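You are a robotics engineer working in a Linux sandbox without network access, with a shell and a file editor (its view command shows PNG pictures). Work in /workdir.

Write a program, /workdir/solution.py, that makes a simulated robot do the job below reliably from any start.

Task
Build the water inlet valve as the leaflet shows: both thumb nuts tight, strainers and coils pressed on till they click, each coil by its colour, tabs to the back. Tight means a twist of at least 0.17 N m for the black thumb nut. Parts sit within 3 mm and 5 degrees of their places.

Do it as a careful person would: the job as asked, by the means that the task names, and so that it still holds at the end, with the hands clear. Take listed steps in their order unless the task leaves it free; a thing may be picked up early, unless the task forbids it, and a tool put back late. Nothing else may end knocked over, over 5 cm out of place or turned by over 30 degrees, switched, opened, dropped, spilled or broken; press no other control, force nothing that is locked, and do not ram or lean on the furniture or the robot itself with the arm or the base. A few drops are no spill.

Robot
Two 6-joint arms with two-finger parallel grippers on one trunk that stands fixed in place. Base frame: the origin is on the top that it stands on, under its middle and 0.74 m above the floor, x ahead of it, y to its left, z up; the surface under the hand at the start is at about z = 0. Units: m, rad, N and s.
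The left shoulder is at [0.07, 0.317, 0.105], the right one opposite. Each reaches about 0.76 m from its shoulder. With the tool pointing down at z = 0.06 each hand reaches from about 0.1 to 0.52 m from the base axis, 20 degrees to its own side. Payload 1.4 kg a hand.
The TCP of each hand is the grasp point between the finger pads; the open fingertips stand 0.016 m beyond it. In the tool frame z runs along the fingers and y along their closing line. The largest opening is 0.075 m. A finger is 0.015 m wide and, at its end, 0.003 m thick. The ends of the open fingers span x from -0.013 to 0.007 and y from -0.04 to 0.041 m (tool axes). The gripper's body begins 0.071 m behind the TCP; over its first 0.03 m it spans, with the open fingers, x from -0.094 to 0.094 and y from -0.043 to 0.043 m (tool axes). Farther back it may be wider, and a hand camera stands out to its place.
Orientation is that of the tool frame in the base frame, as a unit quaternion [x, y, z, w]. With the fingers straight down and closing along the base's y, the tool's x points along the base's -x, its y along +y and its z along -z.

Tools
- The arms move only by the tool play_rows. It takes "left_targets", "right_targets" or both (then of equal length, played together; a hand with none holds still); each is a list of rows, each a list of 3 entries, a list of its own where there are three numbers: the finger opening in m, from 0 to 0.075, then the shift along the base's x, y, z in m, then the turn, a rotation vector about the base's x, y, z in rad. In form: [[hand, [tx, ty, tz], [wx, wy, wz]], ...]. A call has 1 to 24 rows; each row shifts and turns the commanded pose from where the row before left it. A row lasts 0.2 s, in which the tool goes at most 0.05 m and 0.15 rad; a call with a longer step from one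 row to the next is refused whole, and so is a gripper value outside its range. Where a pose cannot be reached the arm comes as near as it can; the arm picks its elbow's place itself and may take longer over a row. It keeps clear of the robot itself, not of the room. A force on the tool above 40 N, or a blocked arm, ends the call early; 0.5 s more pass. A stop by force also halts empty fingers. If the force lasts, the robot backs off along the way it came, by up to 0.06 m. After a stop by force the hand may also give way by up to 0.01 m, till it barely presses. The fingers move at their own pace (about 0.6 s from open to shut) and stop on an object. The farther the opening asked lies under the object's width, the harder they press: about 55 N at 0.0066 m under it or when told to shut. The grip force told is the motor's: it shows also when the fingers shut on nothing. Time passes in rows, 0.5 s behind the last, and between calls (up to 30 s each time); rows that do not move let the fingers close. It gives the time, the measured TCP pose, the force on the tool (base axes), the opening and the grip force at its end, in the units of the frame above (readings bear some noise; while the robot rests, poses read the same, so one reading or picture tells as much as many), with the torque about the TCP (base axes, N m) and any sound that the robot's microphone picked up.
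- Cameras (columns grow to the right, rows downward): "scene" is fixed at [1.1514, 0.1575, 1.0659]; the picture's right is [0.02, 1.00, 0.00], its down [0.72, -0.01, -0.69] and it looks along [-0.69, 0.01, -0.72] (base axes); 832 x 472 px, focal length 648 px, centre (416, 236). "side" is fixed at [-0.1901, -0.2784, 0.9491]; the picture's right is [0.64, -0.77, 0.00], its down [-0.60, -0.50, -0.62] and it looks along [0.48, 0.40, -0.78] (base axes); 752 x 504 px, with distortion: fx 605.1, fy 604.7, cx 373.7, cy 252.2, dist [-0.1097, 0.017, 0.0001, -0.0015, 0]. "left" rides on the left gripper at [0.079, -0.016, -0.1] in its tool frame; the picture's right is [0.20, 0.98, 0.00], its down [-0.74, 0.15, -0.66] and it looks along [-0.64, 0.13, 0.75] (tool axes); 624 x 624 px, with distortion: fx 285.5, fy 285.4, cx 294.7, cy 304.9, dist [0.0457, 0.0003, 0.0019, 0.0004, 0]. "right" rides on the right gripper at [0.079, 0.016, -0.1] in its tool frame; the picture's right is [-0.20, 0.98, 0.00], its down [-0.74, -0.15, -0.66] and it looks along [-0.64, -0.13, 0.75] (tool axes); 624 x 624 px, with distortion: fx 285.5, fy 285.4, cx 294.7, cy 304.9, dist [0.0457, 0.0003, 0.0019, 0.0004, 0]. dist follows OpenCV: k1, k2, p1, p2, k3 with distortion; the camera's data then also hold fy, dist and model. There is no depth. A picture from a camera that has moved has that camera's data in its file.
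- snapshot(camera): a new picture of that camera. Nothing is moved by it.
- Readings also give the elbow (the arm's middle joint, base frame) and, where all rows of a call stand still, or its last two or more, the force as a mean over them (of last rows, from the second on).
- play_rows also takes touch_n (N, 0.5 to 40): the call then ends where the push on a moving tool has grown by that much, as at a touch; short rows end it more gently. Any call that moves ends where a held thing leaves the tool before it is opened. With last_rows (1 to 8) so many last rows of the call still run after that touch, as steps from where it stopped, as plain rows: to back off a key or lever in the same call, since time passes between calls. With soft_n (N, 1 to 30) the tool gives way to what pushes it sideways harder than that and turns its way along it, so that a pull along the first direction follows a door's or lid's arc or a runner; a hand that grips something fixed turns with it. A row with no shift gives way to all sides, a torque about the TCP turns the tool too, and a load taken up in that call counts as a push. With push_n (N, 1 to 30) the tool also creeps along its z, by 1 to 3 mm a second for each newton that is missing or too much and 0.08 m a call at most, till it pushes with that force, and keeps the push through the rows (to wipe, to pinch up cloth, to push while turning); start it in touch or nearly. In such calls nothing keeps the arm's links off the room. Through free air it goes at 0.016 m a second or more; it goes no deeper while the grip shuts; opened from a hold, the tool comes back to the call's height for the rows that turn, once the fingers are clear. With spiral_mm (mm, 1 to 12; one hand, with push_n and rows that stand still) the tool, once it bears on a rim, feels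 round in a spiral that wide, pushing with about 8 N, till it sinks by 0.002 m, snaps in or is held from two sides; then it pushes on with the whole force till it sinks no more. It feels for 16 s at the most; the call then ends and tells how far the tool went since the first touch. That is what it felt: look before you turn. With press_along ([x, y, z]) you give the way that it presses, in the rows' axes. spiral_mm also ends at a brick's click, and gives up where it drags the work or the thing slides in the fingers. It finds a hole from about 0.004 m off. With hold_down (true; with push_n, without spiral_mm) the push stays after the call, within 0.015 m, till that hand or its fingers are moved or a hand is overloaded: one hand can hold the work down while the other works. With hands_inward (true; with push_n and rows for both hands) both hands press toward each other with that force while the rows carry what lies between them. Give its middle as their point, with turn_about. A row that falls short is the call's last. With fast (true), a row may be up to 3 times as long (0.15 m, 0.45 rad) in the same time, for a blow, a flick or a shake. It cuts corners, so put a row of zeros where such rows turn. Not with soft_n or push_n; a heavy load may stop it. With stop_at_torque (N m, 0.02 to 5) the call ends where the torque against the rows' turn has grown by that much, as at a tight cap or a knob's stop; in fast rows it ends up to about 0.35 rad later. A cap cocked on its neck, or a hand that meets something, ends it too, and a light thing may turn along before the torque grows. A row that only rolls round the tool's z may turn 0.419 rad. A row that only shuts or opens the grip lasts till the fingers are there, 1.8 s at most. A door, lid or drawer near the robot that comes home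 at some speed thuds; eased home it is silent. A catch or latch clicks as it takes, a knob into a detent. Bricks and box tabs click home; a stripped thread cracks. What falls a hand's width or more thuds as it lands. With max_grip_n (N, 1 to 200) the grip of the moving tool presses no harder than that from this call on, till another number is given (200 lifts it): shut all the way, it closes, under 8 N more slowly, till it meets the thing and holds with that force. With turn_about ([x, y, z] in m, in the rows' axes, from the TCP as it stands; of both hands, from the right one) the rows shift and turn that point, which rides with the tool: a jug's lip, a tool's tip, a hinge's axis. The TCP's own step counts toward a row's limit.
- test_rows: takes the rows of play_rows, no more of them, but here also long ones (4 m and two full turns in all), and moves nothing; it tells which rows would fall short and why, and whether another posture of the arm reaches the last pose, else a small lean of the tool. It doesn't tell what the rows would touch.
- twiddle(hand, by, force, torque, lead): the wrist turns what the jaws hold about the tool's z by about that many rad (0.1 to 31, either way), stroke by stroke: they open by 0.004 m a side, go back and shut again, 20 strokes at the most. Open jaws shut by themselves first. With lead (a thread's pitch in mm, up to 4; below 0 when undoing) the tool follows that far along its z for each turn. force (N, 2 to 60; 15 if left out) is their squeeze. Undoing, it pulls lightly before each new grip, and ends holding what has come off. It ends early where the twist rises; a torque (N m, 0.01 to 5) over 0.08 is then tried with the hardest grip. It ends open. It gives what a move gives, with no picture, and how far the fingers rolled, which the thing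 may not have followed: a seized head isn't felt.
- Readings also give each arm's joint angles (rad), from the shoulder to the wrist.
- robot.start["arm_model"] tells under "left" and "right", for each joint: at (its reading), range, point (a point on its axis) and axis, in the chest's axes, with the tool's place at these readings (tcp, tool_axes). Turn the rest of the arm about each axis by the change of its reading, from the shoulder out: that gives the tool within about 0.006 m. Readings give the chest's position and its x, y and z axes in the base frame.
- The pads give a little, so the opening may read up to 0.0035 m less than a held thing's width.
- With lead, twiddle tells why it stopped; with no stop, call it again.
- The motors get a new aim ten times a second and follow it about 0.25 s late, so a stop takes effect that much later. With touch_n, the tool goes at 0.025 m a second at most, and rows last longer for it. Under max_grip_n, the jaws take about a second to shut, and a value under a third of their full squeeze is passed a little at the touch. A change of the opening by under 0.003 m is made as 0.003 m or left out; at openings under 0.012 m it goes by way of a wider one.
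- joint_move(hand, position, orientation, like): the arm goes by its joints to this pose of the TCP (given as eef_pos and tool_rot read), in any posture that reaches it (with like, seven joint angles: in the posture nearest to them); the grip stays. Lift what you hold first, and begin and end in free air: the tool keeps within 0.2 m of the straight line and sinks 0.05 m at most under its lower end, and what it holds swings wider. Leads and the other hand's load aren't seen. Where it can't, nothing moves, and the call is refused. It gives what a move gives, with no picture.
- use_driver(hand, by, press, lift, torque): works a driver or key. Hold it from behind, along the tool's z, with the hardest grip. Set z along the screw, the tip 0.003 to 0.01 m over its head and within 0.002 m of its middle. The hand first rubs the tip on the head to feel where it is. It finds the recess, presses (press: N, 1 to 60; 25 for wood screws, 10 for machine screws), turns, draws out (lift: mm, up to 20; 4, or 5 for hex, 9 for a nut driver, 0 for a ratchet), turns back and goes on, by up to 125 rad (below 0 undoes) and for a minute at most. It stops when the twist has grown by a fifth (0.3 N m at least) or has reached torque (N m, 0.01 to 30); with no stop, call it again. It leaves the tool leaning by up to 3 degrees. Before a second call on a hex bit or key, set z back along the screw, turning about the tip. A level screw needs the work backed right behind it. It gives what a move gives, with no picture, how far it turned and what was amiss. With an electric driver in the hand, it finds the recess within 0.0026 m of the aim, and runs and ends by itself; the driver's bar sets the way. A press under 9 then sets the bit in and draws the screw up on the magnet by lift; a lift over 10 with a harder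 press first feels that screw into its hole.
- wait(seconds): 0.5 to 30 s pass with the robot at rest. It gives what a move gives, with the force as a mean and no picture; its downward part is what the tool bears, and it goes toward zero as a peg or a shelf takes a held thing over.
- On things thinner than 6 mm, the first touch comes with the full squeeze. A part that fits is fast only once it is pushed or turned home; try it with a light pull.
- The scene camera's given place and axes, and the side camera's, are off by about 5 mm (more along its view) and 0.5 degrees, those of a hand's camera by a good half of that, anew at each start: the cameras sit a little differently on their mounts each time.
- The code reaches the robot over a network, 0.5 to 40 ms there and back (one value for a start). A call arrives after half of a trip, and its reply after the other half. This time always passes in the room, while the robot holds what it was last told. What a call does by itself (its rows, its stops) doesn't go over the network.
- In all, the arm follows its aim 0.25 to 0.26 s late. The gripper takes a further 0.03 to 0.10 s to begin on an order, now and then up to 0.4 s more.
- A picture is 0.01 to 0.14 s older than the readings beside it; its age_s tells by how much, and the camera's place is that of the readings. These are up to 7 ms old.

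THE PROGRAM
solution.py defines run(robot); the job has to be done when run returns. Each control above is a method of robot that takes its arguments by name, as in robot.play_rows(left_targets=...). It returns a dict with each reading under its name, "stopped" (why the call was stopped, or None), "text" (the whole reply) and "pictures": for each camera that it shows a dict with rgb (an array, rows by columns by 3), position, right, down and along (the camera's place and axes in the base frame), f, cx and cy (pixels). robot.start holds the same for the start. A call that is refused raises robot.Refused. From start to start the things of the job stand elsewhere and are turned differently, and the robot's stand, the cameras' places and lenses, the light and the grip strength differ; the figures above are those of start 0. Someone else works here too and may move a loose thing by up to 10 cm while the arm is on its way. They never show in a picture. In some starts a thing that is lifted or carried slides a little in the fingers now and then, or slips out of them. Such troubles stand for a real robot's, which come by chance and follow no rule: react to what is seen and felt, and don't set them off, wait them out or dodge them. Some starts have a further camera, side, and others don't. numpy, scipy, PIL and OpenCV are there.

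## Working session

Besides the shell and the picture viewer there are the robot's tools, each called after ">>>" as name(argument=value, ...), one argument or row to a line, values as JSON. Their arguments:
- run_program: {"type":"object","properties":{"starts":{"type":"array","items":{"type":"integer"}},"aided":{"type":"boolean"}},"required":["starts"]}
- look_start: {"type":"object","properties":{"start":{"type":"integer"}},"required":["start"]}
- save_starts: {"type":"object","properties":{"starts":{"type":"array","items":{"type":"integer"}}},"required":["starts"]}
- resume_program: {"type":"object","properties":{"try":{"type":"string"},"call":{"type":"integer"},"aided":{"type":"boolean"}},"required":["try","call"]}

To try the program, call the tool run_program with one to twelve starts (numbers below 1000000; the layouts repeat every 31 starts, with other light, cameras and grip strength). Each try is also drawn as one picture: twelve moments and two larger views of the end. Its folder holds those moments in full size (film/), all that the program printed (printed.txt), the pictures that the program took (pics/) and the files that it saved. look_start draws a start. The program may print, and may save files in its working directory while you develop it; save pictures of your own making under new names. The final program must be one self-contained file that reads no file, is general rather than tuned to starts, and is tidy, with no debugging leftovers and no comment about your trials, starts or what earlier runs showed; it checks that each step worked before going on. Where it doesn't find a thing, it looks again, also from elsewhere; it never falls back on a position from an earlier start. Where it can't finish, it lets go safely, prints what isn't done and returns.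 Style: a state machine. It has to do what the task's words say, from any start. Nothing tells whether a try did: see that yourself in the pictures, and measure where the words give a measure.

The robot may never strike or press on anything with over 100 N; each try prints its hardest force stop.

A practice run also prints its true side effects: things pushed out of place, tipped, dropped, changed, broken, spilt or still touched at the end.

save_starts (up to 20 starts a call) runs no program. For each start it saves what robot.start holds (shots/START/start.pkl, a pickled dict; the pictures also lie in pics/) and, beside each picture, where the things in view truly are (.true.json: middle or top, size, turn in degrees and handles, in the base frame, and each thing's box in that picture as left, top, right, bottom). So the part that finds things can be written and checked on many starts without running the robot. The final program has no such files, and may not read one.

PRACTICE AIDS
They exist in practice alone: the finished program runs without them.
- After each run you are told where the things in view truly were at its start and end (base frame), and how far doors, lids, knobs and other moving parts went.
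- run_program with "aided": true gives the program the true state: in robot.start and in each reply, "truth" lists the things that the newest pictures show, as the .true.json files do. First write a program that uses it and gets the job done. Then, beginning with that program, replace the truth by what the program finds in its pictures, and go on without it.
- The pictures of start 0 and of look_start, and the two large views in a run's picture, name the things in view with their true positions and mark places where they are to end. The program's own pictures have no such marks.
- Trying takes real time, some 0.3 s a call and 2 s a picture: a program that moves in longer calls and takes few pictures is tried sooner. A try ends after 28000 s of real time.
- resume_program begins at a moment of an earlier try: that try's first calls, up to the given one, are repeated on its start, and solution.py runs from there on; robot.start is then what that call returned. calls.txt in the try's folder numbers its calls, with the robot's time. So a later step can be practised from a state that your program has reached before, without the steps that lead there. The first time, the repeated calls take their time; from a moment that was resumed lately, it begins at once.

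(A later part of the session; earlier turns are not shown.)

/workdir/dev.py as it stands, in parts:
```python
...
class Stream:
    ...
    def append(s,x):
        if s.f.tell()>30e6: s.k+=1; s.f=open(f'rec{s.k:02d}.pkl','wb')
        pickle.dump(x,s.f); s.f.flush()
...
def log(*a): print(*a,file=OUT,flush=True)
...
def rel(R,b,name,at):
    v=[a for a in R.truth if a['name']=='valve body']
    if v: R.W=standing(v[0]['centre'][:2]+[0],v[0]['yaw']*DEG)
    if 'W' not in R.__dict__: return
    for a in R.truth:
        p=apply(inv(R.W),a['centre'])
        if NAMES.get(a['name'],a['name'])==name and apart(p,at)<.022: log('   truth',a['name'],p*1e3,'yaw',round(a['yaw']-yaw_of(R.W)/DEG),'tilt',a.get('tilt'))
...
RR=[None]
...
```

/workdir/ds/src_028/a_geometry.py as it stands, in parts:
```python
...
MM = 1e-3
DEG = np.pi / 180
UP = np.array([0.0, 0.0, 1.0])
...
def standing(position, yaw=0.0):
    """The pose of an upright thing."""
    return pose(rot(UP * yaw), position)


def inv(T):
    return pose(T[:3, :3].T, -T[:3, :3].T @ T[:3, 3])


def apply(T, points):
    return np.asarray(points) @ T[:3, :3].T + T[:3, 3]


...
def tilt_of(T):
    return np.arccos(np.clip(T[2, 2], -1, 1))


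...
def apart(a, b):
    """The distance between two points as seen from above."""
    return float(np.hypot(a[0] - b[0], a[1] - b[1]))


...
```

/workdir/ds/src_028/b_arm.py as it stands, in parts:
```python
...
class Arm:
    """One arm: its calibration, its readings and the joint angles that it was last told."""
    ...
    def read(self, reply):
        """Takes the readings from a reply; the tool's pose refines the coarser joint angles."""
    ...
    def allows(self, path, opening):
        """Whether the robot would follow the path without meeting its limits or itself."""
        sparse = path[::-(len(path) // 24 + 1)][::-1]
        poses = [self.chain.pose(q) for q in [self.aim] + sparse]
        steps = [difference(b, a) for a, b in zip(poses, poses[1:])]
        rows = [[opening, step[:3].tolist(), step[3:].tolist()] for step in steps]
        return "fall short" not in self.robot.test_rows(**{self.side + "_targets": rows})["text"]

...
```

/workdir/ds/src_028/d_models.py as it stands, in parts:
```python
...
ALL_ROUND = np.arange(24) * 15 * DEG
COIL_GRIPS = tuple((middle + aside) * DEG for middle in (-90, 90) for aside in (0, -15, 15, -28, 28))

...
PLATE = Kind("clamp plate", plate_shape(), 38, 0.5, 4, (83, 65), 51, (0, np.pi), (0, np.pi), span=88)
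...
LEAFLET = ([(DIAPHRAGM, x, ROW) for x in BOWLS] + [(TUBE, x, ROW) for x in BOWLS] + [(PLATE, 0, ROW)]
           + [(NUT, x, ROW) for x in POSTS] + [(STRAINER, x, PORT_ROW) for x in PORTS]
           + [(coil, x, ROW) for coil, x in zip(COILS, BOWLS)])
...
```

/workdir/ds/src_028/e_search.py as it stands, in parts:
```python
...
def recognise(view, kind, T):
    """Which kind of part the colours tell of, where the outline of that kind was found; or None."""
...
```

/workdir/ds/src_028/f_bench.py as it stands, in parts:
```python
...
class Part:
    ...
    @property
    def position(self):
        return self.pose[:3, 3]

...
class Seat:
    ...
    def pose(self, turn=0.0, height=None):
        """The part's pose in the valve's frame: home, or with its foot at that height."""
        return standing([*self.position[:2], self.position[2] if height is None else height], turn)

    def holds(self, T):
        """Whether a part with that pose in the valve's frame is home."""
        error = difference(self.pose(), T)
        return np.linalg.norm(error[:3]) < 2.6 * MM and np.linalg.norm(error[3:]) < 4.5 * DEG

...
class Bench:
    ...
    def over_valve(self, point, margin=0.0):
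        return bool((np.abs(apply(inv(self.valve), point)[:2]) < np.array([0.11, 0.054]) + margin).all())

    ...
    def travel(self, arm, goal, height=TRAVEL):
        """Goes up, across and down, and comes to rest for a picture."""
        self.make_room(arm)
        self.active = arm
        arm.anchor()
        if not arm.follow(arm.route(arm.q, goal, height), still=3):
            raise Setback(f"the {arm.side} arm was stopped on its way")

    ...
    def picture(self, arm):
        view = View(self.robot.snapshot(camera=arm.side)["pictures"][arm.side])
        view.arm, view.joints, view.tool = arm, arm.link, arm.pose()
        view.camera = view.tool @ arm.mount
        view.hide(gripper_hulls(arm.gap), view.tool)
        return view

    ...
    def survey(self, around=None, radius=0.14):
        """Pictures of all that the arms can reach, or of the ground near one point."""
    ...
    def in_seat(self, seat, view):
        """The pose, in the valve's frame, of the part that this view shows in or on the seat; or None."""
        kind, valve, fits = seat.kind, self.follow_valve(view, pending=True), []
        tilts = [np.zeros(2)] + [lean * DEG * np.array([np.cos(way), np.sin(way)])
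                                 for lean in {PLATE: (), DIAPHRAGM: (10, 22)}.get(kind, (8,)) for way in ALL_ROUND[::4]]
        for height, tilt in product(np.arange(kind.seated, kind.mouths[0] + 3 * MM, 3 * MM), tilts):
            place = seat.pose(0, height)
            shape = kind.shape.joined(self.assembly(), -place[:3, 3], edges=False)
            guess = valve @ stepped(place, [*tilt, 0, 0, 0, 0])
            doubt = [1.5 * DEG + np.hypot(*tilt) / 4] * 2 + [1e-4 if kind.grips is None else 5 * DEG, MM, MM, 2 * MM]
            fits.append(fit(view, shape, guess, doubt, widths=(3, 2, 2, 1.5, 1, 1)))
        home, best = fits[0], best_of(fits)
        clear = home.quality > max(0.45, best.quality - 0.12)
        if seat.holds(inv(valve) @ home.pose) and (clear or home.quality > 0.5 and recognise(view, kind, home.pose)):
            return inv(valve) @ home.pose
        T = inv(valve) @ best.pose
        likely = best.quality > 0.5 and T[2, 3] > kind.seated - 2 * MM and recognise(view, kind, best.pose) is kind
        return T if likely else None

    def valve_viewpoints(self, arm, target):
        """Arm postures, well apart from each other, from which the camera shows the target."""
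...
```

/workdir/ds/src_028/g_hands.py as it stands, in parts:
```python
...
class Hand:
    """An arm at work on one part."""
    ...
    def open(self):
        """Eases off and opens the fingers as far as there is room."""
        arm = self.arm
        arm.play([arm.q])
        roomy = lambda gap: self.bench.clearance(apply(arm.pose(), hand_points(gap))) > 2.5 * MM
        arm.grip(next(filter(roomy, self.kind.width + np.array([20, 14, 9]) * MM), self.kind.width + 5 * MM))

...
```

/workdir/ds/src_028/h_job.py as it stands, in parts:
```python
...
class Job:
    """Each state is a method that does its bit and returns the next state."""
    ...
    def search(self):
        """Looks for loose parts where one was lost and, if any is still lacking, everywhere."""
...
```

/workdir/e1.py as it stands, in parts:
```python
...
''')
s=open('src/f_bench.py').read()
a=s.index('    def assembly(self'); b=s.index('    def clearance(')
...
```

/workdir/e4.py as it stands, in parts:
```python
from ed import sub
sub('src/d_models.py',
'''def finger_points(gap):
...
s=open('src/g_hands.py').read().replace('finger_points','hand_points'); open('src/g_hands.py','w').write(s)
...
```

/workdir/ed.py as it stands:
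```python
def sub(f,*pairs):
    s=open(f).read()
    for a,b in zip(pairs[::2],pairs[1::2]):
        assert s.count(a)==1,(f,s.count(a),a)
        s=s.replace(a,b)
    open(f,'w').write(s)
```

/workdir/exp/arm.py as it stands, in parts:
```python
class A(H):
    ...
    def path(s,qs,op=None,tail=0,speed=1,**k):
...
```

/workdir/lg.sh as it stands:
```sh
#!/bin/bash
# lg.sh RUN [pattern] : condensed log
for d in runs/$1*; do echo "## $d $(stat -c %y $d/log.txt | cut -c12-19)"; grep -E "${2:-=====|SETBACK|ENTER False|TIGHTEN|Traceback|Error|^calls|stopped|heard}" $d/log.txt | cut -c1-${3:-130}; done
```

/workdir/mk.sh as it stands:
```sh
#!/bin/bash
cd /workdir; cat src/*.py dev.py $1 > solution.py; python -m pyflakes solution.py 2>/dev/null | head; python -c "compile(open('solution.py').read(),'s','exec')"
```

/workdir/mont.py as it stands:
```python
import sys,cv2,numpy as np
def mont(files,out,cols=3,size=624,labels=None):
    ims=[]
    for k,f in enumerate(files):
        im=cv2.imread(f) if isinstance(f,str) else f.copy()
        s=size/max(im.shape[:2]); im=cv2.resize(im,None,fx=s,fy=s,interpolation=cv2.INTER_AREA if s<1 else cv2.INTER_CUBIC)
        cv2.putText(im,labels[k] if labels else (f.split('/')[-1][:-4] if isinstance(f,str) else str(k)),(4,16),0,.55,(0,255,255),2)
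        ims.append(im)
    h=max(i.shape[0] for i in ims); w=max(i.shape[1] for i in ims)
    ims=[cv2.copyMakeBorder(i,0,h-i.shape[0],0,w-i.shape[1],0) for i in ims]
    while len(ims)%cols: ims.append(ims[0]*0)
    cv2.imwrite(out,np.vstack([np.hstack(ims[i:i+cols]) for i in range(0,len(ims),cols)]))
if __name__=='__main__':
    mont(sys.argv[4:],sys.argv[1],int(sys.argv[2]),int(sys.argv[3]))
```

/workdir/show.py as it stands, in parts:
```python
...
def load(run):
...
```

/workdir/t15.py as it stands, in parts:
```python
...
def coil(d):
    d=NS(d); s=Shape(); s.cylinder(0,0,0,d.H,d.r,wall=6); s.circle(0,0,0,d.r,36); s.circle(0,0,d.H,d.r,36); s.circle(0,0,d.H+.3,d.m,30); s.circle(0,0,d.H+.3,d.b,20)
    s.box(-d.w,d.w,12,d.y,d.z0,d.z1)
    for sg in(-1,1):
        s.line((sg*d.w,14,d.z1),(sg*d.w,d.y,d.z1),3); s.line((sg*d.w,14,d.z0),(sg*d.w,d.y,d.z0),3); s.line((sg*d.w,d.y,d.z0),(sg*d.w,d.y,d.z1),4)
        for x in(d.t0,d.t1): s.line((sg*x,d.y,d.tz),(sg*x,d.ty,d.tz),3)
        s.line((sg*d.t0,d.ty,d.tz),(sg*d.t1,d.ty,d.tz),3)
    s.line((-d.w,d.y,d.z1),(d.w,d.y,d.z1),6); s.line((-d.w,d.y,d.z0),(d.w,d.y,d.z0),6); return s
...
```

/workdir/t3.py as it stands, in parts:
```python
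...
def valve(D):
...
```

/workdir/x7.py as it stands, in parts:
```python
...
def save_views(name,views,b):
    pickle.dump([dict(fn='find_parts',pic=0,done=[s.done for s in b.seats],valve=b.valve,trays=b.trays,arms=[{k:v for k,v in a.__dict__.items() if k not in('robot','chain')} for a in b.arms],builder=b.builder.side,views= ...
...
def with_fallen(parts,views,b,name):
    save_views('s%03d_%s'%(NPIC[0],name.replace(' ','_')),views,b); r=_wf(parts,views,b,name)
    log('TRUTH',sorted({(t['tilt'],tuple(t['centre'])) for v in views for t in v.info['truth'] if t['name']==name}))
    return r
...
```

```bash
cd /workdir && cat lib.py dump.py show.py; awk '/===== blue/{c++} c>=1' runs/028_start19/log.txt | grep -vE 'settle|fit#.*valve' | cut -c1-190 | tail -32
```

```text
import glob,pickle,sys,os
for _f in sorted(glob.glob('/workdir/src/*.py')): exec(compile(open(_f).read(),_f,'exec'))
np.set_printoptions(precision=3,suppress=True,linewidth=170)
from mont import mont
def draw(view,shape,T,s=3,im=None,col=(0,255,0)):
    P,px,n=shape.outline(view,T)
    if im is None: im=cv2.resize(view.rgb[:,:,::-1],None,fx=s,fy=s,interpolation=cv2.INTER_CUBIC)
    for p in px: cv2.circle(im,tuple(np.rint((p+.5)*s-.5).astype(int).tolist()),1,col,-1)
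    return im
"""dump.py RUN SRC : replays a run with the code it ran with; saves the vision calls to ds/RUN.pkl"""
import sys,glob,pickle,cv2
from show import load
RUN,src=sys.argv[1:3]
exec(''.join(open(f).read() for f in sorted(glob.glob(src+'/*.py'))))
REC,FITS,S=load(RUN)
class Done(BaseException): pass
class Play:
    class Refused(Exception): pass
    def __init__(s): s.start=REC[0][2]; s.n=0; s.pic=0; s.truth=None
    def __getattr__(s,name):
        def call(**k):
            s.n+=1
            if s.n>=len(REC): raise Done
            if REC[s.n][0]=='snapshot' and name!='snapshot': s.n+=1; s.pic+=1
            n,kk,r=REC[s.n]
            if n!=name:
                if name=='joint_move': s.n-=1; raise s.Refused()
                print('DIVERGED',s.n,n,name); raise Done
            if n=='snapshot':
                s.pic+=1; s.truth=r.get('truth'); s.raw=list(r['pictures'].values())[0]; r={**r,'pictures':{a:{**b,'rgb':cv2.imdecode(b['rgb'],1)} for a,b in r['pictures'].items()}}
            return r
        return call
R=Play(); OUT=[]; J=Job(R); Job.PATIENCE=5
def vs(v): return dict(pic=R.pic,call=R.n,raw=R.raw,camera=v.camera.copy(),tool=v.tool.copy(),gap=v.arm.gap,side=v.arm.side,hidden=cv2.imencode('.png',v.hidden)[1],truth=R.truth,done=[s.done for s in J.bench.seats],valve=None if J.bench.valve is None else J.bench.valve.copy())
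def hook(cls,name,f):
    o=getattr(cls,name)
    def g(s,*a,**k):
        e=f(s,*a,**k)
        if e: e['fn']=name; OUT.append(e)
        r=o(s,*a,**k)
        if e: e['result']=s.held.copy() if name=='look_in_hand' else r
        return r
    setattr(cls,name,g)
idx=lambda s:None if s is None else J.bench.seats.index(s)
hook(Bench,'lock_valve',lambda b,v,g,pending=False: J.seat and dict(vs(v),guess=g.copy(),also=idx(J.seat) if pending else None,seat=idx(J.seat)))
hook(Bench,'in_seat',lambda b,s,v:dict(vs(v),seat=idx(s)))
hook(Hand,'locate',lambda h,v,g,close:dict(vs(v),guess=g.copy(),reach=8 if close else 22,kind=KINDS.index(h.kind)))
hook(Hand,'look_in_hand',lambda h,v,fresh=False:dict(vs(v),held=h.held.copy(),fresh=fresh,kind=KINDS.index(h.kind),grasp=(h.grasp.heading,h.grasp.lean,h.grasp.aside)))
_pic=Bench.picture
def picture(b,arm): v=_pic(b,arm); v.info=dict(pic=R.pic,raw=R.raw,gap=arm.gap,truth=R.truth,side=arm.side); return v
Bench.picture=picture
_fp=find_parts
def find_parts(views,b):
    r=_fp(views,b); OUT.append(dict(fn='find_parts',pic=R.pic,done=[s.done for s in b.seats],valve=b.valve.copy(),trays=b.trays,result=[(KINDS.index(p.kind),p.pose) for p in r],views=[dict(v.info,camera=v.camera,tool=v.tool,hidden=cv2.imencode('.png',v.hidden)[1]) for v in views])); return r
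try: J.run()
except Done: pass
print(RUN,R.n,len(REC),len(OUT)); pickle.dump(OUT,open(f'ds/{RUN}.pkl','wb'))
"""show.py RUN n[,n..] [scale] [x0,y0,x1,y1] : hand pictures with fits"""
import sys,pickle,glob,cv2,numpy as np
from mont import mont
def load(run):
    d=glob.glob(f'/workdir/runs/{run}*')[0]; REC=[]; FITS=[]
    for name in sorted(glob.glob(d+'/rec*.pkl')):
      f=open(name,'rb')
      try:
        while 1: REC.append(pickle.load(f))
      except (EOFError,pickle.UnpicklingError): pass
    if len(REC)==1: REC,FITS=REC[0]
    elif REC[-1][0]=='fits': FITS=REC.pop()[2]
    snaps=[r for r in REC if r[0]=='snapshot']; return REC,FITS,snaps
if __name__=='__main__':
    REC,FITS,snaps=load(sys.argv[1]); s=float(sys.argv[3]) if len(sys.argv)>3 else 1
    box=[int(v) for v in sys.argv[4].split(',')] if len(sys.argv)>4 and sys.argv[4]!='-' else None
    ims=[]
    for n in map(int,sys.argv[2].split(',')):
        p=list(snaps[n-1][2]['pictures'].values())[0]; im=cv2.imdecode(p['rgb'],1)[:,:,::-1]
        x0,y0,x1,y1=box or (0,0,im.shape[1],im.shape[0])
        im=cv2.resize(np.ascontiguousarray(im[y0:y1,x0:x1]),None,fx=s,fy=s,interpolation=cv2.INTER_CUBIC if s>=1 else cv2.INTER_AREA)
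        if len(sys.argv)<=5:
          for k,name,px,q in FITS:
            if k==n:
                for u in px: cv2.circle(im,tuple(np.rint((u-[x0,y0]+.5)*s-.5).astype(int).tolist()),1 if s>2 else 0,(0,255,0) if name=='valve' else (0,0,255),-1)
        cv2.putText(im,str(n),(4,16),0,.6,(0,255,255),2); ims.append(im)
    c=max(1,min(len(ims),int(1700//ims[0].shape[1]))); H=max(i.shape[0] for i in ims); W=max(i.shape[1] for i in ims)
    out=np.zeros((H*((len(ims)+c-1)//c),W*c,3),np.uint8)
    for i,im in enumerate(ims): out[i//c*H:i//c*H+im.shape[0],i%c*W:i%c*W+im.shape[1]]=im
    cv2.imwrite('/workdir/v/s.png',out)
 BEAR 9 True z 57.1 F [-0.2  0.2 11.1]
 BEAR 12 True z 56.9 F [ 0.4 -0.3 13.5]
   [1310 t=1917.2] play_rows {} None ['heard: snap']
 BEAR 15 True z 55.5 F [-0.7 -0.8 16.3]
 BEAR 0 True z 56.8 F [-0.4 -1.1  3.6]
 INSEAT 172 [-0.08 -0.48  0.72] [-0.56  0.4   5.35]
   truth blue coil [45.99 17.62 70.  ] yaw 5 tilt 0
SETBACK in check: the blue coil at +46 mm is not home [call 1316 pic 172] 
 INSEAT 173 [0.   0.25 1.02] [-0.3   0.39  5.58]
   truth blue coil [45.99 17.62 70.  ] yaw 5 tilt 0
 INSEAT 174 [-0.05  0.08  1.39] [-0.77  0.09  5.79]
   truth blue coil [45.99 17.62 70.  ] yaw 5 tilt 0
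===== blue coil at +46 mm call 1340 t 1946.5 wall 3178 right part [218.51 -62.91  56.39] heading -62 lean 0 cost 1.66 place None
   fit#175 other q=0.91 n=154 at [220.12 -63.12  57.07] tilt 1.3 moved [-0.16 -0.36  0.68] [ 0.22  0.92 -0.07]
   fit#175 other q=0.91 n=154 at [220.12 -63.12  57.07] tilt 1.3 moved [-0.16 -0.36  0.68] [ 0.22  0.92 -0.07]
   fit#176 other q=0.87 n=151 at [219.82 -63.77  57.02] tilt 1.4 moved [-0.12  0.04 -0.05] [-0.21  0.27  0.38]
 TAKEN gap 0.0309 held [-1.37  0.22 30.07] tilt 1.4
   [1349 t=1961.8] play_rows {} None ['heard: pop']
 HELD 177 [-0.99  0.34 29.82] by [ 0.37  0.12 -0.24] [0.23 0.21 0.2 ]
 ALIGNED [-0.09 -0.36  2.55] [ 0.32  0.62 -0.25] call 1366
 ENTER True [-1.16 -0.47 -5.71] F [-1.1 -1.2  1.1]
 LOWER short 2.4 F [1.9 2.1 4. ]
 BEAR 3 True z 58.0 F [1.4 1.3 7.3]
 BEAR 6 True z 57.6 F [ 0.4 -0.7  8.6]
 BEAR 9 True z 57.2 F [ 0.8  0.5 11.5]
 BEAR 12 True z 56.6 F [ 0.1  2.1 15.3]
   [1373 t=1987.9] play_rows {} None ['heard: snap']
 BEAR 15 True z 55.6 F [-0.1  0.2 15.7]
 BEAR 0 True z 56.8 F [0.3 1.2 5.3]
 INSEAT 182 [-0.01  0.21  1.13] [-0.41 -0.06  0.12]
   truth blue coil [45.99 17.62 70.  ] yaw 0 tilt 0
calls 1382 pictures 182 t 2005.4 cpu 160.845564939 wall 3267.1972045898438 MB 413
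```

```bash
cd /workdir && cat > t81.py <<'E'
import glob,re,sys,collections
D=collections.defaultdict(list)
for f in sorted(glob.glob(f'runs/{sys.argv[1]}/log.txt')):
    cur=None
    for l in open(f):
        if l.startswith('====='):
            m=re.search(r'===== (\w+) coil.*heading (-?\d+).*place None',l); cur=m and m.groups()
        elif cur and l.startswith(' ALIGNED'): al=float(re.findall(r'\[([^\]]*)\]',l)[1].split()[2])
        elif cur and l.startswith(' INSEAT') and 'None' not in l:
            y=float(re.findall(r'\[([^\]]*)\]',l)[1].split()[2]); D[int(cur[1]),cur[0]].append('%.1f'%y+(f'({f[5:8]}/{f[14:-8]})' if abs(y)>1.8 else '')); cur=None
for k in sorted(D): print(k,' '.join(D[k]))
E
python t81.py '02[0-8]*'; python show.py 028_start53 168,169,170 2 170,130,450,400
```

```text
(-118, 'red') 0.2 0.2 -0.2 0.0
(-90, 'red') -0.0 -0.1 0.1 -0.2 0.1 0.3 -0.1 0.3
(-90, 'white') 0.2 -0.3 -0.2 -0.2 0.3 0.5 -0.2 -0.6 0.4 -0.2 0.4 0.0 0.5 0.2 -0.2
(-75, 'red') 0.2
(-62, 'blue') 0.3 0.0 0.3 0.1 0.0
(-62, 'red') 0.3 0.0
(62, 'blue') 0.1 -6.0(028/53)
(62, 'red') -0.3
(75, 'blue') -0.2 -0.3
(75, 'white') -0.7
(90, 'blue') 0.7 0.8 0.4 0.6 0.3 0.7 0.5 0.2 -0.3 0.2
(90, 'red') 0.1 0.4 0.5 0.3 0.2
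(90, 'white') -0.9 -0.5 -0.4 0.5 0.1 1.9(028/59)
(105, 'blue') -0.1
(105, 'red') 0.3 1.4
(118, 'blue') 5.3(028/19)
```

View /workdir/v/s.png

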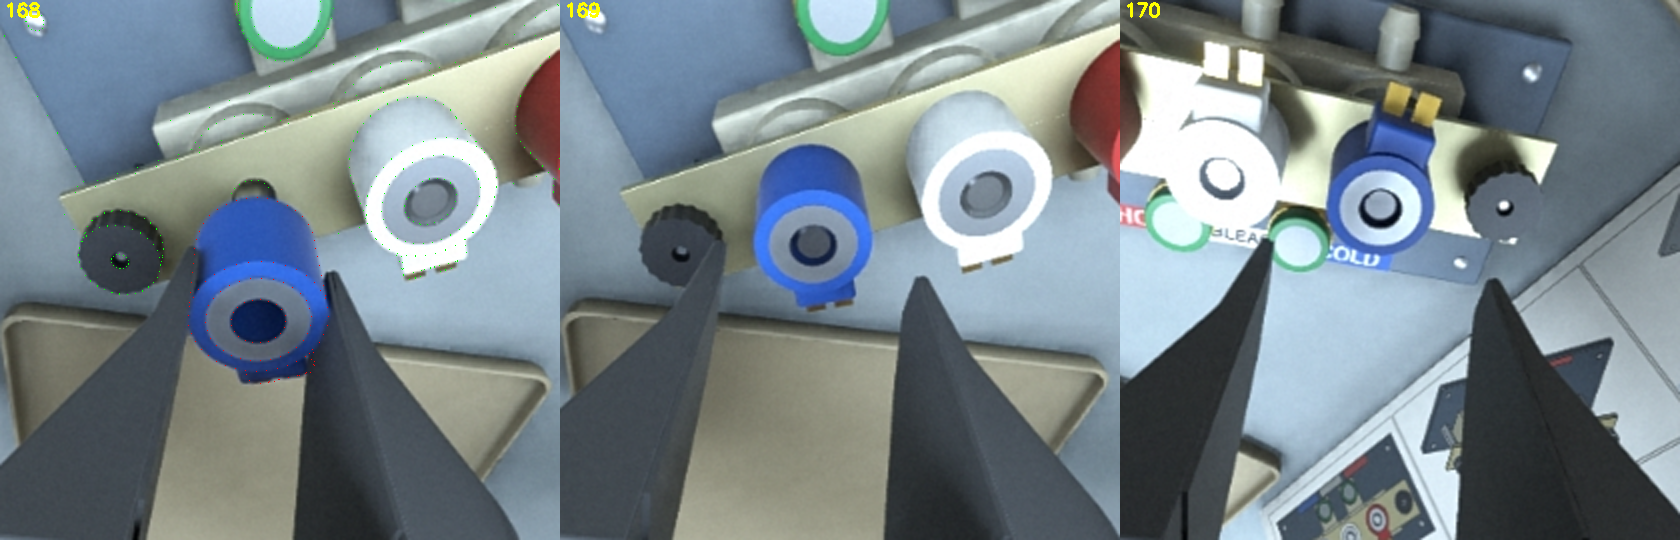

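```bash
cd /workdir && cat > t82.py <<'E'
import glob,re,sys
for f in sorted(glob.glob(f'runs/{sys.argv[1]}/log.txt')):
    L=open(f).read().split('\n'); n=sum(l.startswith(' TAKEN') for l in L); out=[]; row=None
    for l in L:
        m=re.search(r'stopped in row (\d+) .*left the tool',l)
        if m: row=m[1]
        m=re.search(r'SETBACK in (\w+): the (.*) (slipped|has swung)',l)
        if m: out.append(f"{m[2].split()[-1]}/{m[1][:4]}/{row}"+('/sw' if 'sw' in m[3] else '')); row=None
    if n>5: print(f[5:-8],n,out,'SLID',sum(l.startswith(' SLID') for l in L))
E
python t82.py '02[0-48]*' | awk '{printf "%s; ", $0} END{print ""}' | sed 's/_start/\//g; s/ \[\] SLID 0//g'; ./lg.sh 028_start29 '=====.*blue|SETBACK|stopped|PARTS|FALLEN|SURVEYED' 200 | tail -22 | head -10
```

```text
021/23 21; 023/26 14; 023/33 14; 023/35 16 [] SLID 1; 023/36 18 ['nut/regr/None'] SLID 1; 023/47 17; 023/62 16; 023/73 18; 024/10 17; 024/12 18 ['coil/inse/5'] SLID 1; 024/13 17; 024/17 20; 024/26 22; 024/7 19; 024/8 22; 028/12 10 ['plate/hand/6', 'plate/hand/5', 'plate/inse/23'] SLID 0; 028/19 23; 028/29 17 ['coil/inse/17'] SLID 1; 028/30 16; 028/45 17; 028/49 19 ['plate/inse/15', 'coil/pick/7'] SLID 0; 028/51 16; 028/52 17; 028/53 17; 028/55 18 ['plate/inse/7'] SLID 0; 028/58 19; 028/59 17; 
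PARTS []
FALLEN [] TRUE [('blue coil', 90, [0.402, 0.159, 0.026])]
SURVEYED 175 20
PARTS []
FALLEN [] TRUE [('blue coil', 90, [0.402, 0.159, 0.026])]
SETBACK in choose: no blue coil is to be seen [call 1286 pic 175] 
SURVEYED 194 19
PARTS []
FALLEN [] TRUE [('blue coil', 90, [0.402, 0.159, 0.026])]
SETBACK in choose: no blue coil is to be seen [call 1370 pic 194] 
```

View /workdir/runs/028_start29/film.png

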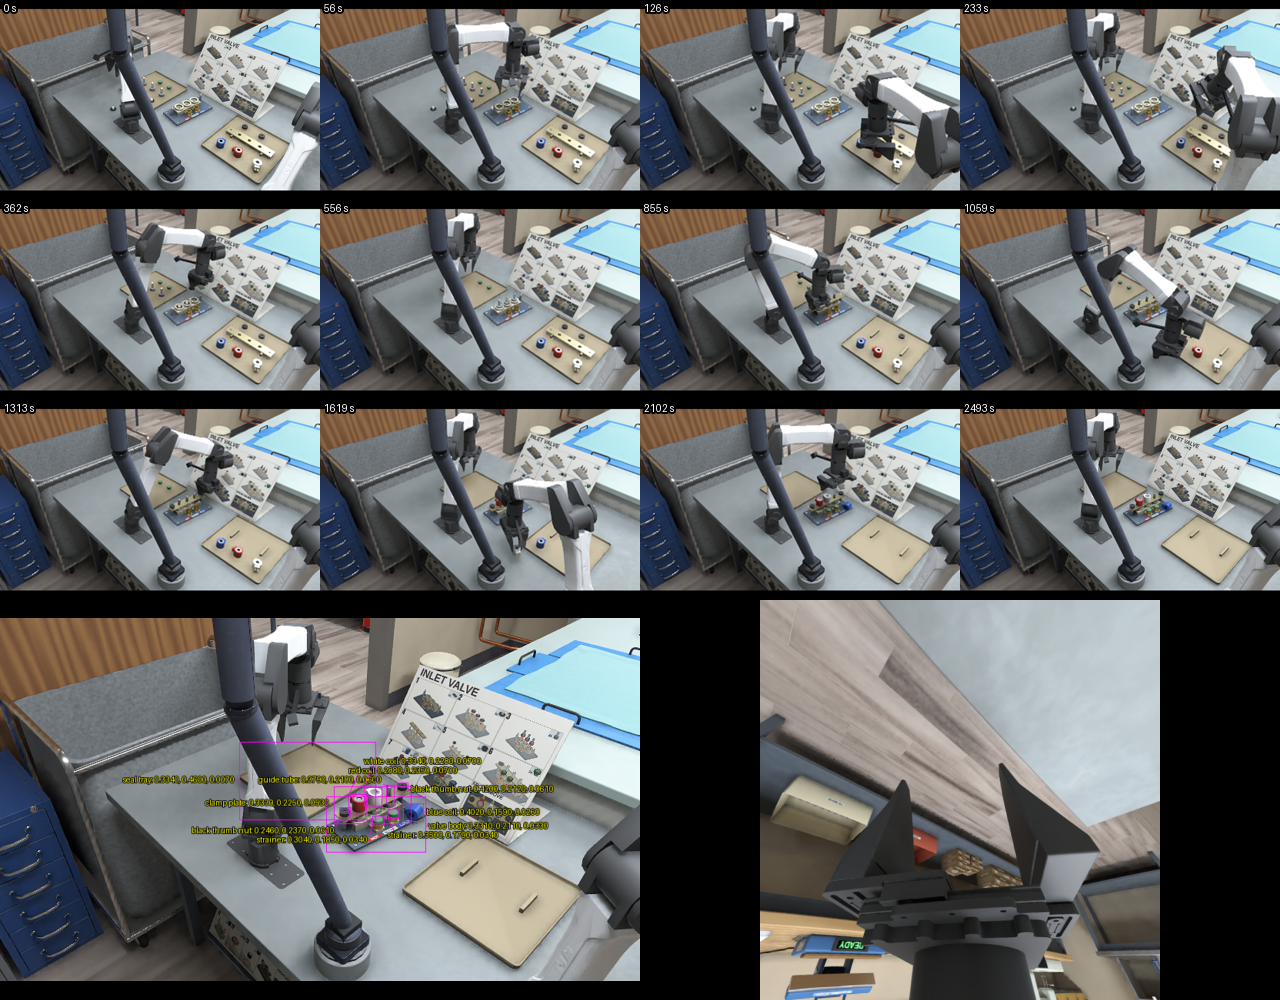

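```bash
cd /workdir && python - <<'E'
from ed import sub
sub('src/d_models.py','''COIL_GRIPS = tuple((middle + aside) * DEG for middle in (-90, 90) for aside in (0, -15, 15, -28, 28))''',
'''COIL_GRIPS = tuple(np.array([-90, -105, -75, -118, -62, 90, 75, 105]) * DEG)  # the fingers miss the tabs' block''')
sub('src/f_bench.py','''        likely = best.quality > 0.5 and T[2, 3] > kind.seated - 2 * MM and recognise(view, kind, best.pose) is kind
        return T if likely else None''','''        likely = kind in COILS and best.quality > 0.65 or recognise(view, kind, best.pose) is kind
        return T if likely and best.quality > 0.5 and T[2, 3] > kind.seated - 2 * MM else None''',
'np.linalg.norm(error[3:]) < 4.5 * DEG','np.linalg.norm(error[3:]) < 4.2 * DEG')
E
grep -B12 -A3 'can be brought' runs/028_start30/log.txt | grep -E '=====|SETB|PARTS|INSEAT' | cut -c1-250; grep -E '=====.*red' runs/028_start30/log.txt | cut -c1-200
sed -n '1,13p' x7.py | grep -v exec_head | sed '$d' | sed '$d' > x8.py; tail -3 x8.py
cat >> x8.py <<'E'
DROP=[False]; rng=np.random.default_rng()
_follow=Arm.follow
def follow(a,path,still=0):
    h=DROP[0]
    if h and h.arm is a and len(path)>8:
        DROP[0]=False; b=h.bench
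        ks=[k for k,q in enumerate(path[:-3]) if b.over_valve(a.pose(q)[:3,3],.06 if h.kind is PLATE else .025) and apart(a.pose(q)[:3,3],a.pose(path[-1])[:3,3])>.004]
        if ks:
            k=rng.choice(ks); rows=a.rows(path[:k+3],0.); n=len(a.rows(path[:k],0.))
            rows=[[min(.075,a.gap+.012) if i>=n-1 else 0.,r[1],r[2]] for i,r in enumerate(rows)]
            a.read(a.robot.play_rows(**{a.side+'_targets':rows})); a.aim=path[k+2]; a.opening=rows[-1][0]
            log('DROPPED',h.kind.name,'at',apply(inv(b.valve),a.pose(path[k])[:3,3])*1e3,'call',a.robot.n); return False
    return _follow(a,path,still)
Arm.follow=follow
_ins=Hand.insert; COUNT={}
def insert(h,seat,turn):
    COUNT[seat]=COUNT.get(seat,0)+1
    DROP[0]=h if h.kind in VICTIMS and COUNT[seat]<=LIMIT else False
    return _ins(h,seat,turn)
Hand.insert=insert
_wf=with_fallen
def with_fallen(parts,views,b,name):
    save_views('s%03d_%s'%(NPIC[0],name.replace(' ','_')),views,b); r=_wf(parts,views,b,name)
    ts=[t for v in views for t in v.info['truth']]; V=[t for t in ts if t['name']=='valve body']; P=[t for t in ts if t['name']==name]
    if V and P: log('LANDED',name,apply(inv(standing(V[0]['centre'][:2]+[0],V[0]['yaw']*DEG)),P[0]['centre'])*1e3,'yaw',P[0]['yaw']-V[0]['yaw'],'tilt',P[0]['tilt'],'found',[round(tilt_of(p.pose@p.kind.shape.lie if p.kind.fallen else p.pose)/DEG) for p in r if p.kind.name==name],'pic',NPIC[0],'call',RR[0].n)
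    return r
def print(*a): log(*a)
def experiment(R):
    global VICTIMS,LIMIT
    plate=int(abs(R.start['pictures']['scene']['position'][0])*1e4)%2
    VICTIMS,LIMIT=([PLATE],9) if plate else (COILS,5)
    if not plate: del LEAFLET[7:11]
    j=Job(R); b=j.bench; s=j.wake
    while s is not None and time.time()-T0<3300:
        try: s=s()
        except Setback as e:
            if s==j.choose:
                name=j.seat.kind.name; views=b.survey(b.valve[:3,3],.18)
                for arm in (b.builder,b.helper):
                    for q in b.valve_viewpoints(arm,b.valve[:3,3]+UP*.03)[:4 if arm is b.builder else 2]: b.travel(arm,q); views.append(b.picture(arm))
                save_views('f%03d_%s'%(NPIC[0],name.replace(' ','_')),views,b); log('STUCK',name,e,'call',R.n)
                if j.seat.kind not in COILS[:2]: break
                j.seat=b.seats[b.seats.index(j.seat)+1]; j.rounds=0; j.unchecked=False
            else: s=j.recover; j.rounds=0; j.setbacks+=1
E
./mk.sh x8.py; python - <<'E'
import pickle
print([(s,int(abs(pickle.load(open(f'shots/{s}/start.pkl','rb'))['pictures']['scene']['position'][0])*1e4)%2) for s in range(40)])
E
```

```text
 INSEAT 121 [ 0.02 -0.6  -1.05] [-0.39 -0.43 -0.  ]
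SETBACK in choose: no red coil can be brought to its seat [call 970 pic 121] 
PARTS [('red coil', [238.0, -115.0, 3.0], -6), ('blue coil', [262.0, -28.0, 7.0], -88), ('white coil', [240.0, -179.0, 3.0], 72)]
===== red coil at -46 mm call 1068 t 1656.2 wall 2903 left part [ 237.66 -114.82    3.04] heading -118 lean 0 cost 2.43 place None
Bench.picture=picture
_wf=with_fallen
def with_fallen(parts,views,b,name):
[(0, 0), (1, 1), (2, 1), (3, 0), (4, 0), (5, 0), (6, 1), (7, 1), (8, 0), (9, 0), (10, 0), (11, 1), (12, 1), (13, 0), (14, 1), (15, 1), (16, 1), (17, 0), (18, 1), (19, 0), (20, 0), (21, 0), (22, 1), (23, 0), (24, 0), (25, 1), (26, 0), (27, 1), (28, 0), (29, 0), (30, 1), (31, 0), (32, 1), (33, 0), (34, 0), (35, 0), (36, 0), (37, 0), (38, 0), (39, 0)]Traceback (most recent call last):
  File "<string>", line 1, in <module>
    compile(open('solution.py').read(),'s','exec')
    ~~~~~~~^^^^^^^^^^^^^^^^^^^^^^^^^^^^^^^^^^^^^^^
  File "s", line 2390
    DROP=[False]; rng=np.random.default_rng()
    ^^^^
IndentationError: expected an indented block after function definition on line 2389
```

```bash
cd /workdir && python - <<'E'
s=open('x8.py').read()
s=s.replace("_wf=with_fallen\ndef with_fallen(parts,views,b,name):\nDROP","DROP",1)
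open('x8.py','w').write(s)
E
./mk.sh x8.py; cp -r src ds/src_029
cat > rp.py <<'E'
"""replay(RUN, SRC, call): the Job as it stood just before that call's state began"""
import sys,glob,pickle,cv2
from show import load
def replay(RUN,src,upto):
    G={}
    exec(''.join(open(f).read() for f in sorted(glob.glob(src+'/*.py'))),sys.modules['__main__'].__dict__); G=sys.modules['__main__'].__dict__
    REC,FITS,S=load(RUN)
    class Play:
        class Refused(Exception): pass
        def __init__(s): s.start=REC[0][2]; s.n=0
        def __getattr__(s,name):
            def call(**k):
                s.n+=1; n,kk,r=REC[s.n]
                if n!=name:
                    if name=='joint_move': s.n-=1; raise s.Refused()
                    raise SystemExit(f'DIVERGED {s.n} {n} {name}')
                if n=='snapshot': r={**r,'pictures':{a:{**b,'rgb':cv2.imdecode(b['rgb'],1)} for a,b in r['pictures'].items()}}
                return r
            return call
    R=Play(); J=G['Job'](R); s=J.wake
    while R.n<upto:
        try: s=s()
        except G['Setback']: J.setbacks+=1; s=J.recover
    return J,s,R,REC
E
grep -n 'INSEAT 121' -A3 runs/028_start30/log.txt | cut -c1-100; sed -n '935,972p' runs/028_start30/calls.txt | cut -c1-40 | awk '{printf "%s | ",$0}'
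```

```text
385: INSEAT 121 [ 0.02 -0.6  -1.05] [-0.39 -0.43 -0.  ]
386-   truth strainer [ 23.05 -28.46  34.  ] yaw 91 tilt 0
387-SETBACK in choose: no red coil can be brought to its seat [call 970 pic 121] 
388-SURVEYED 141 20
935 1470.0 s play_rows | 936 1471.1 s play_rows | 937 1472.2 s play_rows | 938 1473.3 s play_rows | 939 1474.5 s play_rows | 940 1475.6 s play_rows | 941 1476.7 s play_rows | 942 1477.4 s play_rows | 943 1477.5 s snapshot | 944 1480.3 s play_rows | 945 1482.2 s play_rows | 946 1483.6 s play_rows | 947 1484.3 s play_rows | 948 1485.2 s play_rows | 949 1485.9 s joint_move | 950 1487.7 s play_rows | 951 1488.8 s play_rows | 952 1489.7 s play_rows | 953 1491.5 s play_rows | 954 1492.8 s play_rows | 955 1494.1 s play_rows | 956 1495.5 s play_rows | 957 1496.8 s play_rows | 958 1498.1 s play_rows | 959 1498.8 s play_rows | 960 1499.8 s play_rows | 961 1500.5 s joint_move | 962 1502.8 s play_rows | 963 1502.8 s snapshot | 964 1504.7 s test_rows | 965 1504.7 s test_rows | 966 1504.8 s test_rows | 967 1504.9 s test_rows | 968 1505.0 s test_rows | 969 1505.0 s test_rows | 970 1505.1 s test_rows | 971 1506.3 s test_rows | 972 1506.4 s test_rows | 
```

```bash
cd /workdir && grep -m1 PARTS runs/028_start30/log.txt | grep -o "('red[^)]*)"; grep TRAYS runs/028_start30/log.txt; grep -h PARTS runs/028_start{45,52,58}/log.txt | grep -o "('[a-z ]*', \[[^]]*\]" | awk -F'[][,]' '{print $1,$5}' | sort | awk '{k=$1 $2; a[$1]=a[$1]" "$NF} END{for(k in a) print k,a[k]}'
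```

```text
('red coil', [237.0, -114.0, 3.0], -5)
TRAYS [([334.0, 466.0], 0), ([342.0, -100.0], 0)]
TRAYS [([342.0, -98.0], 2), ([332.0, 460.0], 0)]
('red  4.0 5.0 6.0
('strainer'  1.0 2.0 2.0 3.0 3.0 4.0
('guide  2.0 2.0 2.0 3.0 3.0 4.0 4.0 4.0 4.0
('diaphragm'  1.0 1.0 2.0 2.0 3.0 3.0 4.0 4.0 5.0
('white  4.0 6.0 8.0
('clamp  13.0 15.0 16.0
('thumb  2.0 3.0 3.0 3.0 3.0 4.0
('blue  3.0 4.0 5.0
```

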